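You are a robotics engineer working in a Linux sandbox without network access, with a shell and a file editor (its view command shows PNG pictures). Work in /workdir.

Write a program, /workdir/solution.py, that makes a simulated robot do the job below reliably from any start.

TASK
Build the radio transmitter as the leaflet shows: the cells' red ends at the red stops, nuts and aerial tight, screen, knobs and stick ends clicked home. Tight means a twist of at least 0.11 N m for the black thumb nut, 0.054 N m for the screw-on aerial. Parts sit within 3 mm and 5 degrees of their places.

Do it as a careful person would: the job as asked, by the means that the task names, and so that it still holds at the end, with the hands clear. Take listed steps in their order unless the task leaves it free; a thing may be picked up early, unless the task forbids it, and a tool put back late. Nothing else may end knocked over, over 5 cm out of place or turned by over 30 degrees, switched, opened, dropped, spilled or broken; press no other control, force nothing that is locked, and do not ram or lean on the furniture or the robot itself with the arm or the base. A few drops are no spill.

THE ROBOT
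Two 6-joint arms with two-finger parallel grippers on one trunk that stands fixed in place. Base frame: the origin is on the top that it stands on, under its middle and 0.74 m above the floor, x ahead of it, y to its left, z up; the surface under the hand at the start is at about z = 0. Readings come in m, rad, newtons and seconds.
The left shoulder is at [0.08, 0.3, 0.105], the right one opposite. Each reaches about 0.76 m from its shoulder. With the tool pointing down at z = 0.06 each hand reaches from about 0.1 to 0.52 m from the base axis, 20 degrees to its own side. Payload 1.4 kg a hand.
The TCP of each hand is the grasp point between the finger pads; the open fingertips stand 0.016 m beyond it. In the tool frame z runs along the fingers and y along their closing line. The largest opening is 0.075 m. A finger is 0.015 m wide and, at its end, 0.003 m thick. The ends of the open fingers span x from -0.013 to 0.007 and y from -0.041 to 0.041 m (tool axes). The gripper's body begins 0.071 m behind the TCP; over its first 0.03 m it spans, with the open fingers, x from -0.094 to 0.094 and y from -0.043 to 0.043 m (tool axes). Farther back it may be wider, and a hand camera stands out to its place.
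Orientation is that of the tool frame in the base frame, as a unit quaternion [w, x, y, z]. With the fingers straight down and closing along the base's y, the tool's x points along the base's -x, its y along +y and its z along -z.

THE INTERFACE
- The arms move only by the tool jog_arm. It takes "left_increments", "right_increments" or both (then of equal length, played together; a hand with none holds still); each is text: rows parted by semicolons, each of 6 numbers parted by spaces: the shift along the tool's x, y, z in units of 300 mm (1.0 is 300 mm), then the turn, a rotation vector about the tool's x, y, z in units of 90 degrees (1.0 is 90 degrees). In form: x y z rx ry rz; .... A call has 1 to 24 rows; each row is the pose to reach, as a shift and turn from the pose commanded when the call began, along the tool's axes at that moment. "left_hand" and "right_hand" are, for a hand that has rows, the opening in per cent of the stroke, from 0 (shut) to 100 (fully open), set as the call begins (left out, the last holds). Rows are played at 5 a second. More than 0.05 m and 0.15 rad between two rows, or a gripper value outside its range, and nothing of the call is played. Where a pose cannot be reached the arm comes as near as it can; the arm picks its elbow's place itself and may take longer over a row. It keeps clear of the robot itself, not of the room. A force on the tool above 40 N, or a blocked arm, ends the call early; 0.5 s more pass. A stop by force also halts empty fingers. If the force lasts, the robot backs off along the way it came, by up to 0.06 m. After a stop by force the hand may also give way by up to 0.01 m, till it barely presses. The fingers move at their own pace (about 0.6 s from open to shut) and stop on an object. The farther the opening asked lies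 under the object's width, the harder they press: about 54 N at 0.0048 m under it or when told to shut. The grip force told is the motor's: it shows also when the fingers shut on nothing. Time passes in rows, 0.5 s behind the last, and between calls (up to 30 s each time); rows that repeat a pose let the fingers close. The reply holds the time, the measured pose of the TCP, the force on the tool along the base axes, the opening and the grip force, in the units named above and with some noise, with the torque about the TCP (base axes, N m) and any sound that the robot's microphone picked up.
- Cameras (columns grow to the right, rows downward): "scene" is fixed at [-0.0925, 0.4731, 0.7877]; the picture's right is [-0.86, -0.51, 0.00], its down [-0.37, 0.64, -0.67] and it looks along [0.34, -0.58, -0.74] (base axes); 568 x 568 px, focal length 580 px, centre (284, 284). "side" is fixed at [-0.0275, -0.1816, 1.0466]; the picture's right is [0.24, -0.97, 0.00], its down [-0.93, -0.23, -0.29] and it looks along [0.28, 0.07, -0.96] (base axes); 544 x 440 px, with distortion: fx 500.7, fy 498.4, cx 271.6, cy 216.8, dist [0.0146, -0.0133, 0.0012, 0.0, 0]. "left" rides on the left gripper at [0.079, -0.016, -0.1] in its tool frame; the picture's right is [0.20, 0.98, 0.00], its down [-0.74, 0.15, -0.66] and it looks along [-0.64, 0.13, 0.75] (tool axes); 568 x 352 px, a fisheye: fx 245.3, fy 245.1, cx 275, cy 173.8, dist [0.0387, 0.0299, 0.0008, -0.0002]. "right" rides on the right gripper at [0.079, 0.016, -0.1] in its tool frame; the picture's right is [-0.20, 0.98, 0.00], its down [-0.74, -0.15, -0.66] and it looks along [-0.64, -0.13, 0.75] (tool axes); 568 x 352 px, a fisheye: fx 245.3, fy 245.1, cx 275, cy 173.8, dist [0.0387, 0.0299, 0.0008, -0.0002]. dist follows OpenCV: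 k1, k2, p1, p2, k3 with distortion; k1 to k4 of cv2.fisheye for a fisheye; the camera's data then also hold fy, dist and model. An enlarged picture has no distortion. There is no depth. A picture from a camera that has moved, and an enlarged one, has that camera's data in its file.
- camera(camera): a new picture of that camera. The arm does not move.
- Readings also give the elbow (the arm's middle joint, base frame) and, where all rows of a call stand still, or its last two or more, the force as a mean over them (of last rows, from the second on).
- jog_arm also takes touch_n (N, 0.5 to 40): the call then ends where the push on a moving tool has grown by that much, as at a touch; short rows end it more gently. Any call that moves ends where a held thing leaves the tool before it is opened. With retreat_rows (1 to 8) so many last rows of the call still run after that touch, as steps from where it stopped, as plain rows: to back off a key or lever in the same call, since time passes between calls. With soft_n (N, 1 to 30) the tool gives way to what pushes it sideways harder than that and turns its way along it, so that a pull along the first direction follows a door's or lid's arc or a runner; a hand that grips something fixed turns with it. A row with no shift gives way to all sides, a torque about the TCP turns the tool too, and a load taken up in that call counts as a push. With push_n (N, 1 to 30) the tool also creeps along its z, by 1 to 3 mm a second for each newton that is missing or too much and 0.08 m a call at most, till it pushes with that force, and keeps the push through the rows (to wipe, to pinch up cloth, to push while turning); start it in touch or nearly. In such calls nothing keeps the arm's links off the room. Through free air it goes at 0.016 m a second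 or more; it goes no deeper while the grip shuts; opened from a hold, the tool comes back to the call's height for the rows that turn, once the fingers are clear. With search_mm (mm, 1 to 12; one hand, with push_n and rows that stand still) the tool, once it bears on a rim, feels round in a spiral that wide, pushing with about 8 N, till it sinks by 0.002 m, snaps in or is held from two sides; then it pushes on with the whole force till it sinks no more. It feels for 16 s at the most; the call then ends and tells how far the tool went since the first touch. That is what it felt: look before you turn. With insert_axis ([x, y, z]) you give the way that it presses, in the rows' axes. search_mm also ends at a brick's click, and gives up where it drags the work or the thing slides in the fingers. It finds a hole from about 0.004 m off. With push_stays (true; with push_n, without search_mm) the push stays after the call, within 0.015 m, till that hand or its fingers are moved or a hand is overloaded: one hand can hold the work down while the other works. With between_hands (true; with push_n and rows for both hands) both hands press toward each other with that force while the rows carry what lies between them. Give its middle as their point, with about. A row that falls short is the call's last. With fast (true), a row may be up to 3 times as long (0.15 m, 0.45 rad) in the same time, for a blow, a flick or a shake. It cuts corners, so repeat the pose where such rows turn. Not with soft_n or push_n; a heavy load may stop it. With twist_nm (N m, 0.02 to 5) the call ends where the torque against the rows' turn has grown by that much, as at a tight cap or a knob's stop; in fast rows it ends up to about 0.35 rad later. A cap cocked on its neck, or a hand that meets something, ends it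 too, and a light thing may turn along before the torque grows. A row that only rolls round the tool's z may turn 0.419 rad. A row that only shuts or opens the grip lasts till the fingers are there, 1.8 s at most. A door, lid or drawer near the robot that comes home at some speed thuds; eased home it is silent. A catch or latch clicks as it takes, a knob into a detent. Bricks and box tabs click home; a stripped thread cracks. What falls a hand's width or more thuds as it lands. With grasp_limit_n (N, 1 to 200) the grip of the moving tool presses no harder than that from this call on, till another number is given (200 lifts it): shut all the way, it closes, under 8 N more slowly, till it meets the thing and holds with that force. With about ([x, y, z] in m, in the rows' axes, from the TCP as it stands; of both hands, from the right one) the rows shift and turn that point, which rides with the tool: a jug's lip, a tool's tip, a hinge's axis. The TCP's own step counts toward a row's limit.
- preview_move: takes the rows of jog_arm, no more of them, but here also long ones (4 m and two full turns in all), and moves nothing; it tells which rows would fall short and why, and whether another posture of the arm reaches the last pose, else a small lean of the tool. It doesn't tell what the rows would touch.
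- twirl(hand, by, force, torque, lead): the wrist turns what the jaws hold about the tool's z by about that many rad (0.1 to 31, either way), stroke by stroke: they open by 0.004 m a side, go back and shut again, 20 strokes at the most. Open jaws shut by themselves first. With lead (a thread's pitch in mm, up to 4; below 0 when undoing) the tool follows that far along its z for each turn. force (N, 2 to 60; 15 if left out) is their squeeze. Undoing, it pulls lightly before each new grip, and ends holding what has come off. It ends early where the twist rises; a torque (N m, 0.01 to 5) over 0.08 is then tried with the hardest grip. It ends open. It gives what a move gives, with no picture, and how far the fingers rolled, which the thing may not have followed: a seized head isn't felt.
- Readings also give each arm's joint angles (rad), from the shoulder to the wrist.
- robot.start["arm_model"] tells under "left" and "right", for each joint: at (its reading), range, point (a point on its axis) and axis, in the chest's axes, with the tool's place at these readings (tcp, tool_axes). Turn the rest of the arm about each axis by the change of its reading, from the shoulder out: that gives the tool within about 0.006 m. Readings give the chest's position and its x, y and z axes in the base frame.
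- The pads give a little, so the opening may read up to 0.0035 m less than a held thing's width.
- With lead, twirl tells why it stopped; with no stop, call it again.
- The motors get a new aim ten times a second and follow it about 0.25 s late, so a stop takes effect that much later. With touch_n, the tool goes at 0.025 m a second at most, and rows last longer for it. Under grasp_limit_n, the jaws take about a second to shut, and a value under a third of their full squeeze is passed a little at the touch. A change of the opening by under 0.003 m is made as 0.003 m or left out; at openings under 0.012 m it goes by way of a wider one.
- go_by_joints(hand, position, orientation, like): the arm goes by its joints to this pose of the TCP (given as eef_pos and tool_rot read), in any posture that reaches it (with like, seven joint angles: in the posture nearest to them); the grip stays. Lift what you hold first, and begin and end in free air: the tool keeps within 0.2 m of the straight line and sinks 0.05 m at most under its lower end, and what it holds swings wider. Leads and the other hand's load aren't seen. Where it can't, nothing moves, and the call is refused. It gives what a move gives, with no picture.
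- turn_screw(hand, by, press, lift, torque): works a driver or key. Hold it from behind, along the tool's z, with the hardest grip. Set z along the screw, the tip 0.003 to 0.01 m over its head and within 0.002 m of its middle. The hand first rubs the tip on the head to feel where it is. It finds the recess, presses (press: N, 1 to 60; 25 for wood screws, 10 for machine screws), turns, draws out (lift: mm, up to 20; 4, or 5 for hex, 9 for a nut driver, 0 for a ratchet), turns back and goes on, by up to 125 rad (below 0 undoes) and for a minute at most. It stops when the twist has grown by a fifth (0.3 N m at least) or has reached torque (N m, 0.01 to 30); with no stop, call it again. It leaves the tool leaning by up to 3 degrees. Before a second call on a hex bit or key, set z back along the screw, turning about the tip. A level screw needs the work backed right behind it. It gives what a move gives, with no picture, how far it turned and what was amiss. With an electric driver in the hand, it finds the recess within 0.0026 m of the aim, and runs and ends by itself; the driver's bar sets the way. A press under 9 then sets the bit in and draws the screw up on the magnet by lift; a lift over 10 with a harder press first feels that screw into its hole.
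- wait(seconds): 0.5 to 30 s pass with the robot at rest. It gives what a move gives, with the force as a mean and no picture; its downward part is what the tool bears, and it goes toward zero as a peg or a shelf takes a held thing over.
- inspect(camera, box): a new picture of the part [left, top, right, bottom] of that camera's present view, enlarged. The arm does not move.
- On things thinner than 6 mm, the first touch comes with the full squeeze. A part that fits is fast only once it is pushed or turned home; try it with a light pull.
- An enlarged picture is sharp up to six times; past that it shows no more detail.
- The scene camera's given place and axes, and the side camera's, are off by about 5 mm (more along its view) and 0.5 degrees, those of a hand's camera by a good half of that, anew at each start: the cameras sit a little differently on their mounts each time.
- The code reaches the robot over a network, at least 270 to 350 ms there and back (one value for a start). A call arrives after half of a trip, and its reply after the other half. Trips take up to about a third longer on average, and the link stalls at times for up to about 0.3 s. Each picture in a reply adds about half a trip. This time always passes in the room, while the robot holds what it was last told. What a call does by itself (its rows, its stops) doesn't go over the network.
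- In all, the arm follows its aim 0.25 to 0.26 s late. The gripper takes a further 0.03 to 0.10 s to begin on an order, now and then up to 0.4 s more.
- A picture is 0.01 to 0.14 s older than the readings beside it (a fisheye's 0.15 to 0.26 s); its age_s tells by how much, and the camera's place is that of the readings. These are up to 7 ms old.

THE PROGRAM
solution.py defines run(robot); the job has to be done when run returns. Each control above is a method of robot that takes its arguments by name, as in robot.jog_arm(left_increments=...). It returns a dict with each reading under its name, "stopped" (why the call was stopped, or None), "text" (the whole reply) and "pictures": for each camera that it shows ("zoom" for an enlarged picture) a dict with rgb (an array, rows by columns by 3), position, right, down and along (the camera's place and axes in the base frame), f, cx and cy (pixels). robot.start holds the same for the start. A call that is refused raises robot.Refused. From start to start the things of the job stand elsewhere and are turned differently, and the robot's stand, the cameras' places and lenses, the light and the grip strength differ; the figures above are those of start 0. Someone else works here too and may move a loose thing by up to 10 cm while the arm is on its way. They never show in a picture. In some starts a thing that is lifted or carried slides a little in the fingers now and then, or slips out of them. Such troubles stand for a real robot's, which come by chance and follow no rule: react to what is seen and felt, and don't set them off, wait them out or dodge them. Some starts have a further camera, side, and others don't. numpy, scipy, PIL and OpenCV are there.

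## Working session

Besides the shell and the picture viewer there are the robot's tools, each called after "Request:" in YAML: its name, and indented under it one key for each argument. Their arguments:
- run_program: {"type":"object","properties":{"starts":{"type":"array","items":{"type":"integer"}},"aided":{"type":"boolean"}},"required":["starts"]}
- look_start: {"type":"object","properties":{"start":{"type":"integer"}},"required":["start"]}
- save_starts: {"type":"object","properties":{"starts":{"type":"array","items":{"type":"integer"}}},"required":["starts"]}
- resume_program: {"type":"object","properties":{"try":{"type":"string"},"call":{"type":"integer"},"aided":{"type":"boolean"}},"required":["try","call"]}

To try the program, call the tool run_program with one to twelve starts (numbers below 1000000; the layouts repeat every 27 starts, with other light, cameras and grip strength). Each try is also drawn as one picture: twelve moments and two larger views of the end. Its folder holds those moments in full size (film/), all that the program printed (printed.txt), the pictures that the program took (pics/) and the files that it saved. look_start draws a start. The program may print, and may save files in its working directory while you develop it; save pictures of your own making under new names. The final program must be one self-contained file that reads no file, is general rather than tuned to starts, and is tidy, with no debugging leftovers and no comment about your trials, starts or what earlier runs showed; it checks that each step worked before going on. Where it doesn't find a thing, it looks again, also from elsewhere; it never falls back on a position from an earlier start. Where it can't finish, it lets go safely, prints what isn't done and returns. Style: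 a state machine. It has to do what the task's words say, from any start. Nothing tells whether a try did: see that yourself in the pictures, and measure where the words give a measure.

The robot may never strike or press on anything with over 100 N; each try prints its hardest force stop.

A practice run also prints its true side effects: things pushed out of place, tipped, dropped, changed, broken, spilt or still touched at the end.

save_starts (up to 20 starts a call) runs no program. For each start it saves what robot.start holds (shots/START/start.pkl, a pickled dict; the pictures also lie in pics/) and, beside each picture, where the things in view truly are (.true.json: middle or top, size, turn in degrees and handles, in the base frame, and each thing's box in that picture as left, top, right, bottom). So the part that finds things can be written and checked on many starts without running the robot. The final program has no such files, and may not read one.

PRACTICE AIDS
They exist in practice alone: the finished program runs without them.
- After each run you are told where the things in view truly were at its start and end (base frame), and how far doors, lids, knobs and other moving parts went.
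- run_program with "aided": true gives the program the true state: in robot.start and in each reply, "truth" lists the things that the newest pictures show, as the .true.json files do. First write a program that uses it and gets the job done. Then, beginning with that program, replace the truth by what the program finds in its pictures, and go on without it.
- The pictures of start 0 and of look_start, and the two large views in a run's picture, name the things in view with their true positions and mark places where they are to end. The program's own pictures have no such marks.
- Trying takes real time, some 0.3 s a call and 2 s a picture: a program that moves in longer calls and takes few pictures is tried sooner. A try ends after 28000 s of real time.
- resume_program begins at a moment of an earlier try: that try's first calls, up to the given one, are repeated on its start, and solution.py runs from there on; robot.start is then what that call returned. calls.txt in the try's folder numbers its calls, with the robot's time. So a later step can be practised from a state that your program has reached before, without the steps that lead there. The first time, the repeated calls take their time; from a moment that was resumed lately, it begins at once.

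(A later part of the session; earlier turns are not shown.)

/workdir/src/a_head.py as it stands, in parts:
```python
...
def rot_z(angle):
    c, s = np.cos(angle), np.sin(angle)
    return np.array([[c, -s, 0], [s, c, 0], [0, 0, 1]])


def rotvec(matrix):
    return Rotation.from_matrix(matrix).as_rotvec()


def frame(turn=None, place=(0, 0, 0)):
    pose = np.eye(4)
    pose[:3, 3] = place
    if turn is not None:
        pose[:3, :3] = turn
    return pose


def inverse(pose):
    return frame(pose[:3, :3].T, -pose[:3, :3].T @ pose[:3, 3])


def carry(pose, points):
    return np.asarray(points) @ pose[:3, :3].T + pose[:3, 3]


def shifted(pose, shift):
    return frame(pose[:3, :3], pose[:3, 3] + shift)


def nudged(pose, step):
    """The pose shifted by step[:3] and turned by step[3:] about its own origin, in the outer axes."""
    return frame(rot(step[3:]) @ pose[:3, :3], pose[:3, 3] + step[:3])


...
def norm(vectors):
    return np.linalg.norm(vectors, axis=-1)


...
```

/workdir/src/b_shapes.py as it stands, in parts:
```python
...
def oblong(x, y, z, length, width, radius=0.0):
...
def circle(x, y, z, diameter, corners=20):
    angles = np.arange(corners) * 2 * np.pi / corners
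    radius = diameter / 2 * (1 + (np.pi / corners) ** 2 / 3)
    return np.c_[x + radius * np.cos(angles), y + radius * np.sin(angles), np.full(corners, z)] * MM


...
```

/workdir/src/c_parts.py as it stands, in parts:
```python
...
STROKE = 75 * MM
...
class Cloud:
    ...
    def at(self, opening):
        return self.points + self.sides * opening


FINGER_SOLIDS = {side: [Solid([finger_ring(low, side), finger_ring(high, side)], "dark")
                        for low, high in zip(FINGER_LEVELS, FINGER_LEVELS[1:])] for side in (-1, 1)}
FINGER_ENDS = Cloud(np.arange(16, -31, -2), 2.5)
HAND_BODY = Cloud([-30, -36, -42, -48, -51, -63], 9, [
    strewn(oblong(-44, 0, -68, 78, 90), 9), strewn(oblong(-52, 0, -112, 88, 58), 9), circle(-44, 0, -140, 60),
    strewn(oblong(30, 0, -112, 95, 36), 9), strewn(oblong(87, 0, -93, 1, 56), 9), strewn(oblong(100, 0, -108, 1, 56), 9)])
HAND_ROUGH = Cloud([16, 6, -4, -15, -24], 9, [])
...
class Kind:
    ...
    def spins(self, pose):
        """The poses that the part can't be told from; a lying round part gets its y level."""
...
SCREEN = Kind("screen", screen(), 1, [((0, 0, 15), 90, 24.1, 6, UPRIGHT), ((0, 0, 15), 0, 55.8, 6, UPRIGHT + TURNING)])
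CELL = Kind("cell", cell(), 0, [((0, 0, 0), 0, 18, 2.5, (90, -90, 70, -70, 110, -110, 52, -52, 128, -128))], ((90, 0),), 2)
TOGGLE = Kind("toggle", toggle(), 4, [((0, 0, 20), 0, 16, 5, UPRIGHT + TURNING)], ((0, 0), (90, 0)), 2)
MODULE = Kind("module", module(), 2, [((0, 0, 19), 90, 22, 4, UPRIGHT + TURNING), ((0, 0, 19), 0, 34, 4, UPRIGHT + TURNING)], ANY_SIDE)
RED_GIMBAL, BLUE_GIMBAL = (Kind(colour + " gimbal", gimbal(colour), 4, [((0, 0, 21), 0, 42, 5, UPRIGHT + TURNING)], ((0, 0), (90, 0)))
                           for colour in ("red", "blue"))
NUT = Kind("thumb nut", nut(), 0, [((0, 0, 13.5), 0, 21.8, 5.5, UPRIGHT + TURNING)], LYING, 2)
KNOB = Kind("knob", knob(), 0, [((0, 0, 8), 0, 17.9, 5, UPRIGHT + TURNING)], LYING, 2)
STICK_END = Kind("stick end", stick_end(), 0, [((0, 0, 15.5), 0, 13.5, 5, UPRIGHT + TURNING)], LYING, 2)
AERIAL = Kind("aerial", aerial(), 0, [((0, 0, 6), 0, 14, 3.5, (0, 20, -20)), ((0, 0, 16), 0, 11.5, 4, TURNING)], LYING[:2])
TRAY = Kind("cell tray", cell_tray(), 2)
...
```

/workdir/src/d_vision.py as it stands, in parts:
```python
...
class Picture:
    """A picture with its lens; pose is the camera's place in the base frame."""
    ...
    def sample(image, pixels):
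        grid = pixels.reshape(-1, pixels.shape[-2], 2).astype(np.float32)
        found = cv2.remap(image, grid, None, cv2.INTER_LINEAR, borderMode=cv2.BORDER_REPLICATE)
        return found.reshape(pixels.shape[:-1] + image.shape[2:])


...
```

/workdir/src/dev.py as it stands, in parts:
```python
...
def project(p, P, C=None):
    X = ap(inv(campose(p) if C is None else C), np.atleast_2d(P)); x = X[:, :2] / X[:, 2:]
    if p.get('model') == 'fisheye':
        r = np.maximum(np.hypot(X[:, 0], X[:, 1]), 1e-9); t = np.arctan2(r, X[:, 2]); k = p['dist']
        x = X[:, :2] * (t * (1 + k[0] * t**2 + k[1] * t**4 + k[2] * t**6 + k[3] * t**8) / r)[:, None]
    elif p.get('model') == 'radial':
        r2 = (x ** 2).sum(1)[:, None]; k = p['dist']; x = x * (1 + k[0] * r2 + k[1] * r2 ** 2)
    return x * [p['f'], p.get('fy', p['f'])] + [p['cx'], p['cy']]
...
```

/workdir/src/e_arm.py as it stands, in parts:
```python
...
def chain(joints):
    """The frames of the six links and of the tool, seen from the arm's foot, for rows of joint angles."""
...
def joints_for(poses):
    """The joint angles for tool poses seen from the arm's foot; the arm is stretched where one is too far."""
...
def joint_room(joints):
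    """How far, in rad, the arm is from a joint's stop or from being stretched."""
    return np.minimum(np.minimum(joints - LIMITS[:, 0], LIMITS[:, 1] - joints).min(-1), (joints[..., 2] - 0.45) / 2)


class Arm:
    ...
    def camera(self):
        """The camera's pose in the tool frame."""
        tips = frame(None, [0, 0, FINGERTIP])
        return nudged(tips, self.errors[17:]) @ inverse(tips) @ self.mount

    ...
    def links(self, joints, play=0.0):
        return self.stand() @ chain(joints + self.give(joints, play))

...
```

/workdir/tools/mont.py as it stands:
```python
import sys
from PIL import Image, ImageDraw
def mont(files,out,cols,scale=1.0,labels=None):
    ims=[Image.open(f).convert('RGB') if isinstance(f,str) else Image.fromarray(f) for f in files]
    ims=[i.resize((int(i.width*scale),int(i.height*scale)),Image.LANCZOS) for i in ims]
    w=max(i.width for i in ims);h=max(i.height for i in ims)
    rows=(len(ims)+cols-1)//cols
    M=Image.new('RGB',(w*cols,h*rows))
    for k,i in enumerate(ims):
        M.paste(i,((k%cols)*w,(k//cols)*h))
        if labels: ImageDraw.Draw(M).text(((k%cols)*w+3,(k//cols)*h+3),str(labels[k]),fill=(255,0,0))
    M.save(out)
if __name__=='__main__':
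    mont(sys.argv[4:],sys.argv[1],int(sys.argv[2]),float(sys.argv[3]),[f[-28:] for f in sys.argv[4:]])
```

```bash
cd /workdir; python - <<'E'
s=open('/workdir/src/c_parts.py').read()
for a,b in (('[((0, 0, 0), 0, 18,','[((0, 0, 0), 90, 18,'),('[((0, 0, 20), 0, 16,','[((0, 0, 20), 90, 16,'),('[((0, 0, 21), 0, 42,','[((0, 0, 21), 90, 42,'),('[((0, 0, 13.5), 0,','[((0, 0, 13.5), 90,'),('[((0, 0, 8), 0, 17.9','[((0, 0, 8), 90, 17.9'),('[((0, 0, 15.5), 0,','[((0, 0, 15.5), 90,'),('[((0, 0, 6), 0, 14','[((0, 0, 6), 90, 14'),('((0, 0, 16), 0, 11.5','((0, 0, 16), 90, 11.5')):
    assert a in s,a; s=s.replace(a,b)
open('/workdir/src/c_parts.py','w').write(s)
E
cat > src/f_world.py <<'E'


# ---------------------------------------------------------------- what stands on the table

class Thing:
    """A loose thing. doubt is how far, in m, it may be from its pose; spot numbers it for the calibration."""

    def __init__(self, kind, pose, doubt):
        self.kind, self.shape, self.pose, self.doubt, self.spot = kind, kind.shape, pose, doubt, None

    @property
    def middle(self):
        return carry(self.pose, self.shape.middle)

    def put(self, pose, doubt):
        self.pose, self.doubt, self.spot = pose, doubt, None


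def disc(radius):
    steps = np.arange(-int(radius), int(radius) + 1)
    return (np.hypot(*np.meshgrid(steps, steps)) <= radius).astype(np.uint8)


class Relief:
    """The heights over the table in cells of 1 mm, and widened copies of them for bulkier parts of the arms."""

    CORNER, CELLS, TALL = np.array([-0.4, -1.0]), (1240, 1900), 1.0

    def __init__(self, room, feet, things):
        heights = np.zeros(self.CELLS, np.float32)
        hulls = [carry(thing.pose, solid.corners) for thing in things for solid in thing.shape.solids]
        for corners in sorted(hulls, key=lambda hull: hull[:, 2].max()):
            self.draw(heights, corners)
        heights = np.maximum(heights, room)
        self.wide = cv2.dilate(cv2.dilate(heights, np.ones((9, 9)))[::8, ::8], disc(5))
        heights = np.maximum(heights, feet)
        self.fine = cv2.dilate(heights, disc(1.5))
        self.coarse = cv2.dilate(cv2.dilate(heights, np.ones((3, 3)))[::2, ::2], disc(3))

    @classmethod
    def draw(cls, heights, corners):
        cells = np.rint((corners[:, 1::-1] - cls.CORNER[::-1]) / MM * 16).astype(np.int32)
        cv2.fillConvexPoly(heights, cv2.convexHull(cells), float(corners[:, 2].max()), shift=4)

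    def over(self, heights, points):
        """How high the lowest of the points is over one of the maps."""
        cells = np.rint((points[..., :2] - self.CORNER) / (MM * round(self.CELLS[0] / len(heights)))).astype(int)
        cells = np.clip(cells, 0, np.array(heights.shape) - 1)
        return (points[..., 2] - heights[cells[..., 0], cells[..., 1]]).min(-1)


def fixtures(feet):
    """The heights of the camera post, and those of the arms' feet."""
    post, plates = np.zeros((2,) + Relief.CELLS, np.float32)
    Relief.draw(post, circle(0, 0, 65, 108))
    Relief.draw(post, oblong(-150, 0, 1000, 350, 60))
    for x, y, _ in np.array(feet) / MM:
        Relief.draw(plates, oblong(x, y, 22, 74, 202))
        Relief.draw(plates, circle(x, y, 150, 84))
    return post, plates
E
cat > src/g_hand.py <<'E'


# ---------------------------------------------------------------- moving and looking with a hand

class Hand:
    """One arm with its gripper and camera. All poses here are true ones, not the motors' readings."""

    def __init__(self, body, name, side):
        self.body, self.name, self.side = body, name, side
        self.foot = np.array([0.06, 0.3 * side, 0.105])
        self.joints, self.play, self.load, self.in_hand = None, 0.0, None, None
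        self.read(body.reply)
        self.lens = Picture(body.reply["pictures"][name])
        self.arm = Arm(self.foot, inverse(self.reading) @ self.lens.pose)

    def read(self, reply):
        w, x, y, z = reply[self.name + "_tool_rot"]
        self.reading = frame(Rotation.from_quat([x, y, z, w]).as_matrix(), reply[self.name + "_eef_pos"])
        self.opening = reply[self.name + "_opening"]
        self.swing_to(joints_for(shifted(self.reading, -self.foot)))

    def swing_to(self, joints):
        if self.joints is not None:
            self.play = float(np.clip(self.play + self.joints[0] - joints[0], -PLAY, PLAY))
        self.joints = joints

    @property
    def pose(self):
        return self.arm.links(self.joints, self.play)[6, 0]

    @property
    def eye(self):
        return self.pose @ self.arm.camera()

    def fingers(self):
        """The fingers as things that hide others."""
        pose = self.pose
        return [(solids, pose @ frame(None, [0, side * self.opening / 2, 0])) for side, solids in FINGER_SOLIDS.items()]

    def joints_to(self, pose):
        joints = self.arm.joints(pose, self.play)
        swing = joints[0] - self.joints[0]
        return joints if abs(swing) < 0.04 * DEG else self.arm.joints(pose, -math.copysign(PLAY, swing))

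    def follow(self, path, opening=None, **options):
        """Plays rows of joint angles, and tells why they were stopped, if they were."""
        if opening is not None:
            options[self.name + "_hand"] = float(np.clip(100 * opening / STROKE, 0, 100))
        for first in range(0, len(path), 24):
            rows = np.array(path[first:first + 24])
            steps = inverse(shifted(self.reading, -self.foot)) @ chain(rows)[6]
            numbers = np.c_[steps[:, :3, 3] / 0.3, rotvec(steps[:, :3, :3]) / (np.pi / 2)]
            options[self.name + "_increments"] = ";".join(" ".join(f"{n:.6f}" for n in row) for row in numbers)
            for joints in rows[:-1] if len(options) < 3 else ():
                self.swing_to(joints)
            if self.body.call("jog_arm", **options)["stopped"]:
                return self.body.reply["stopped"]
        return None

    def travel(self, waypoints, opening=None):
        """Goes by the joints through the waypoints."""
        path, last = [], self.joints
        for joints in waypoints:
            fine = np.linspace(last, joints, 200)
            poses = chain(fine)[6]
            turns = np.linalg.norm(np.diff(poses[:, :3, :3], axis=0), axis=(1, 2)) / 2 ** 0.5
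            rows = np.r_[0, np.cumsum(np.maximum(norm(np.diff(poses[:, :3, 3], axis=0)) / 0.042, turns / 0.135))]
            count = int(rows[-1]) + 1
            path += list(last + np.outer(np.interp(np.arange(1, count + 1) * rows[-1] / count, rows, np.linspace(0, 1, 200)),
                                         joints - last))
            last = joints
        return self.follow(path + [last], opening)

    def glide(self, pose, stride=0.02, rest=1, opening=None, **options):
        """Goes straight to the pose."""
        start = self.pose
        step = gap(pose, start)
        count = int(max(norm(step[:3]) / stride, norm(step[3:]) / 0.1)) + 1
        joints = self.joints_to(pose)
        path = [self.arm.joints(nudged(start, step * share), self.play) for share in np.arange(1, count) / count]
        return self.follow(path + [joints] * (1 + rest), opening, **options)

    def settle(self, pose, within=0.4 * MM, tries=3):
        """Takes up what the soft joints have left of the way to the pose."""
        for _ in range(tries):
            step = gap(pose, self.pose)
            if norm(step[:3]) < within and norm(step[3:]) < 0.6 * DEG:
                return
            if self.glide(pose, rest=0):
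                return

    def set_opening(self, opening):
        return self.follow([self.joints] * 2, opening)

    def picture(self, points=None):
        """A picture enlarged to the points, or the whole view."""
        self.lens.pose = self.eye
        if points is None:
            data = self.body.robot.camera(camera=self.name)["pictures"][self.name]
        else:
            pixels = np.clip(self.lens.project(points), 0, self.lens.size)
            side = np.clip(np.ptp(pixels, axis=0).max(), 64, 300)
            corner = np.clip((pixels.min(0) + pixels.max(0) - side) / 2, 0, self.lens.size - side)
            box = [int(n) for n in (*corner, *(corner + side))]
            data = self.body.robot.inspect(camera=self.name, box=box)["pictures"]["zoom"]
        picture = Picture(data)
        picture.pose, picture.hand, picture.joints, picture.play = self.eye, self, self.joints, self.play
        picture.fingers = self.fingers()
        return picture


class Body:
    """The robot's two hands and its last reply."""

    def __init__(self, robot):
        self.robot, self.reply = robot, robot.start
        self.hands = [Hand(self, "left", 1), Hand(self, "right", -1)]

    def call(self, control, **arguments):
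        self.reply = getattr(self.robot, control)(**arguments)
        for hand in self.hands:
            hand.read(self.reply)
        return self.reply

    def other(self, hand):
        return self.hands[1 - self.hands.index(hand)]
E
cat > src/h_plan.py <<'E'


# ---------------------------------------------------------------- choosing grips, places and ways

class Stance:
    """A hand at a part: the grip, the part's pose as it is held, the opening round it, and how awkward it all is."""

    def __init__(self, hand, grip, part, opening, cost):
        self.hand, self.grip, self.part, self.opening, self.cost = hand, grip, part, opening, cost
        self.tool = part @ grip.pose


class Planner:
    """Answers questions of reach and room for one state of the table."""

    def __init__(self, hands, relief):
        self.hands, self.relief = hands, relief

    @staticmethod
    def bones(frames):
        """Points along the arm from the middle of the upper arm to the wrist."""
        shoulder, elbow, wrist, neck = (frames[link, :, :3, 3] for link in (1, 2, 3, 4))
        bend = elbow + frames[2, :, :3, 0] * FOREARM[0] + frames[2, :, :3, 2] * 0.06
        return np.stack([(shoulder + elbow) / 2, elbow, bend, (2 * bend + wrist) / 3, (bend + 2 * wrist) / 3, wrist, neck], 1)

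    def arm_room(self, frames, body):
        """How clear the links are of the room, and the points of the hand's body of the arm's own upper arm."""
        shoulder, upper = frames[1, :, None, :3, 3], frames[1, :, None, :3, 2]
        along = np.clip(((body - shoulder) * upper).sum(2, keepdims=True), 0, UPPER_ARM)
        own = norm(body - shoulder - along * upper).min(1) - 0.05
        return np.minimum(self.relief.over(self.relief.wide, self.bones(frames)) - 0.045, own)

    def opening_at(self, hand, tool, width):
        """The widest of the usual openings that leaves the hand clear at that pose; None if none does."""
        frames = hand.arm.links(hand.arm.joints(tool))
        for spare in (14 * MM, 8 * MM, 4 * MM):
            opening = min(width + spare, STROKE)
            body = carry(tool, HAND_BODY.at(opening))
            ends = carry(tool, np.vstack([FINGER_ENDS.at(between) for between in (width, (width + opening) / 2, opening + MM)]))
            if (self.relief.over(self.relief.fine, ends) > 0.2 * MM and self.relief.over(self.relief.coarse, body) > 5 * MM
                    and self.arm_room(frames, body[None, ::3])[0] > 0):
                return opening
        return None

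    def stances(self, kind, pose, lift, wanted=None, most_lean=52 * DEG):
        """For each hand and grip, the best stance at a part from which it can be lifted that far."""
        found, parts = {}, kind.spins(pose)
        tools = parts[None] @ np.array([grip.pose for grip in kind.grips])[:, None]
        leans = np.arccos(np.clip(-tools[..., 2, 2], -1, 1))
        raised = tools.copy()
        raised[..., 2, 3] += lift
        for hand in self.hands:
            joints = hand.arm.joints(np.stack([tools, raised]).reshape(-1, 4, 4)).reshape((2,) + leans.shape + (6,))
            room = joint_room(joints).min(0)
            costs = 0.3 * leans + 0.06 * np.abs(joints[0, ..., 5]) + 4 * np.maximum(0.3 - room, 0)
            costs[(room < 0.06) | (leans > most_lean) | (np.abs(tools[..., 2, 1]) > 0.3)] = np.inf
            for number, grip in enumerate(kind.grips):
                if wanted is not None and (hand, grip) not in wanted:
                    continue
                best = None
                for spin in np.argsort(costs[number]):
                    cost = costs[number, spin] + grip.cost
                    if cost >= (best.cost if best else np.inf):
                        break
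                    opening = self.opening_at(hand, tools[number, spin], grip.width)
                    if opening is not None:
                        cost += 25 * max(grip.width + 14 * MM - opening, 0)
                        if best is None or cost < best.cost:
                            best = Stance(hand, grip, parts[spin], opening, cost)
                if best:
                    found[hand, grip] = best
        return found

    def free_spots(self, radius, count):
        """Well-spread points within easy reach that have that much bare table round them."""
        bare = cv2.distanceTransform((self.relief.coarse[::2, ::2] < 2 * MM).astype(np.uint8), cv2.DIST_L2, 5) * 4 * MM
        points = np.stack(np.indices(bare.shape), 2) * 4 * MM + Relief.CORNER
        reach = np.array([norm(points - hand.foot[:2]) for hand in self.hands])
        merit = (np.minimum(bare, radius + 0.05) - 0.3 * np.maximum(np.abs(reach - 0.29).min(0) - 0.05, 0)
                 - 0.2 * np.maximum(reach.max(0) - 0.38, 0))
        merit[(bare < radius) | (points[..., 0] < 0.1) | (reach.min(0) > 0.46)] = -np.inf
        spots = []
        while len(spots) < count and merit.max() > -np.inf:
            spots.append(points[np.unravel_index(merit.argmax(), merit.shape)])
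            merit[norm(points - spots[-1]) < 0.06] = -np.inf
        return spots

    def transfer(self, thing, goals, lift):
        """The stances to take and to leave a part with, on the easiest way to one of the goal stances."""
        kind = thing.kind
        here = self.stances(kind, thing.pose, lift)
        ways = {key: (stance.cost, stance) for key, stance in goals.items()}
        stops = None
        for _ in range(4):
            open_ways = [(here[key].cost + ways[key][0], number, key) for number, key in enumerate(here) if key in ways]
            if open_ways and (min(open_ways)[0] < 2 or stops is not None):
                key = min(open_ways)[2]
                return here[key], ways[key][1]
            if stops is None:
                stops = self.stops(thing, lift)
            for stop in stops:
                onward = [stance.cost + ways[key][0] for key, stance in stop.items() if key in ways]
                for key, stance in stop.items() if onward else ():
                    cost = min(onward) + stance.cost + 1
                    if cost < ways.get(key, (np.inf,))[0]:
                        ways[key] = cost, stance
        return None

    def stops(self, thing, lift):
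        """The stances at places on the table where the part could be set down on its way."""
        kind = thing.kind
        uphill = abs(thing.pose[2, 2])
        rests = [rest for rest in kind.stances if rest is kind.stances[0] or thing.pose[2, 2] < 0.7 and abs(rest[2, 2]) < 0.7]
        stops = []
        for spot in self.free_spots(norm((kind.shape.high - kind.shape.low)) / 2 + 8 * MM, 7):
            for rest in rests:
                period = 1 if abs(rest[2, 2]) < 0.7 else kind.turns or 8
                for yaw in np.arange(0, 360 / period, 45) * DEG:
                    stops.append(self.stances(kind, frame(rot_z(yaw), [*spot, 0]) @ rest, lift))
        return stops

    def clear(self, hand, path, opening, margin):
        """Tells for rows of joint angles whether the arm and its load keep clear there."""
        frames = hand.arm.links(path)
        points = [HAND_BODY.at(opening)[::2], HAND_ROUGH.at(opening)]
        if hand.load:
            points.append(carry(hand.in_hand, hand.load.shape.points[::12]))
        points = np.einsum("nij,pj->npi", frames[6, :, :3, :3], np.vstack(points)) + frames[6, :, None, :3, 3]
        other = hand.body.other(hand)
        theirs = np.vstack([self.bones(other.arm.links(other.joints))[0], carry(other.pose, HAND_BODY.at(other.opening)[::16]),
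                            carry(other.pose, HAND_ROUGH.at(other.opening)[::16])])
        ours = np.concatenate([points[:, ::8], self.bones(frames)], 1)
        apart = norm(ours[:, :, None] - theirs).min((1, 2)) > 0.06
        return ((self.relief.over(self.relief.coarse, points) > margin) & (self.arm_room(frames, points[:, ::3]) > 0)
                & apart & (joint_room(path) > 0.02))

    def raised(self, hand, pose, opening, margin):
        """The joint angles on the way straight up from a pose till the hand is clear, or can go no higher."""
        path = hand.arm.joints(np.array([shifted(pose, height * UP) for height in np.arange(0, 0.13, 0.01)]))
        reachable = np.logical_and.accumulate(joint_room(path) > 0.03)
        path = path[:max(reachable.sum(), 1)]
        clear = self.clear(hand, path, opening, margin)
        return list(path[:clear.argmax() + 1] if clear.any() else path)

    def route(self, hand, pose, opening, margin=0.02):
        """Waypoints from where the hand is to a pose: up, across by the joints, and down."""
        for margin in (margin, margin / 2, 4 * MM):
            up, down = self.raised(hand, hand.pose, opening, margin), self.raised(hand, pose, opening, margin)[::-1]
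            start, end = up[-1], down[0]
            for via in self.detours(start, end):
                corners = [start] + via + [end]
                path = np.vstack([np.linspace(a, b, int(np.abs(b - a).sum() / 0.06) + 2) for a, b in zip(corners, corners[1:])])
                if self.clear(hand, path[::5], opening, margin * 0.9).all() and self.clear(hand, path, opening, margin * 0.9).all():
                    return up[2:-1:2] + up[1:][-1:] + via + down[:-1:2] + down[-1:]
        return None

    @staticmethod
    def detours(start, end):
        yield []
        for lift in (0.15, 0.3, 0.5):
            yield [(start + end) / 2 - [0, lift, 0, 0, 0, 0]]
            yield [joints - [0, lift, 0, 0, 0, 0] for joints in (start, end)]
        for folded in ([0.1, 1.5, 1.2, 0], [-0.1, 1.7, 1.3, 0], [0.3, 1.1, 1.3, 0], [-0.4, 2.0, 1.0, 0]):
            for roll in ((start[5], end[5]), (start[5], start[5]), (end[5], end[5]), (0, 0)):
                yield [np.r_[joints[0], folded, turn] for joints, turn in zip((start, end), roll)]
        chance = np.random.default_rng(0)
        for _ in range(40):
            yield [(start + end) / 2 + chance.normal(0, [0.3, 0.3, 0.3, 0.3, 0.4, 0.7]) - [0, 0.25, 0, 0, 0, 0]]
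E
sed -i '/uphill = abs/d' src/h_plan.py
export OMP_NUM_THREADS=1 OPENBLAS_NUM_THREADS=1; python /tmp/g.py | sed 's/np.float64//g' | grep -E '^(cell|thumb|knob|stick|aerial)'
cat > /tmp/g.py <<'E'
import sys; sys.path.insert(0,'/workdir/tools')
from lib import *
ims=[]
for s in (0,2,4,8,12,17,20,25):
    S=pickle.load(open(f'/workdir/shots/{s}/start.pkl','rb'));P=S['pictures']
    pic=Picture(max(P.values(),key=lambda p:p['position'][2]))
    X,Y=np.meshgrid(np.arange(.78,-.15,-.0022),np.arange(.8,-.9,-.0022),indexing='ij')
    im=pic.sample(pic.rgb,pic.project(np.stack([X,Y,0*X],-1)))
    ims.append(im)
mont(ims,'/workdir/view/a.png',2)
E
python /tmp/g.py
```

```text
cell 1700 10 [(90, 18, (-0.0)), (-90, 18, (-0.0)), (70, 18, (-0.9)), (-70, 18, (-0.9)), (110, 18, (0.9)), (-110, 18, (0.9)), (52, 18, (-1.5)), (-52, 18, (-1.5)), (128, 18, (1.5)), (-128, 18, (1.5))]
thumb nut 1200 15 [(0, 22, (8.0)), (20, 22, (8.3)), (-20, 22, (8.3)), (38, 22, (9.2)), (-38, 22, (9.2)), (40, 22, (9.3)), (70, 22, (11.6)), (-70, 22, (11.6)), (90, 22, (13.5)), (-90, 22, (13.5)), (110, 22, (15.4)), (-110, 22, (15.4))]
knob 1160 17 [(0, 18, (3.0)), (20, 18, (3.3)), (-20, 18, (3.3)), (38, 18, (4.8)), (-38, 18, (4.8)), (40, 18, (4.9)), (70, 18, (6.3)), (-70, 18, (6.3)), (90, 18, (8.0)), (-90, 18, (8.0)), (110, 18, (9.7)), (-110, 18, (9.7))]
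stick end 1208 17 [(0, 14, (10.5)), (20, 14, (10.8)), (-20, 14, (10.8)), (38, 14, (14.3)), (-38, 14, (14.3)), (40, 14, (14.4)), (70, 14, (14.3)), (-70, 14, (14.3)), (90, 14, (15.5)), (-90, 14, (15.5)), (110, 14, (16.7)), (-110, 14, (16.7))]
aerial 1780 12 [(0, 14, (2.5)), (20, 14, (3.2)), (-20, 14, (3.2)), (40, 12, (14.5)), (70, 12, (14.6)), (-70, 12, (14.6)), (90, 12, (16.0)), (-90, 12, (16.0)), (110, 12, (17.4)), (-110, 12, (17.4)), (140, 12, (17.5)), (-140, 12, (17.5))]
```

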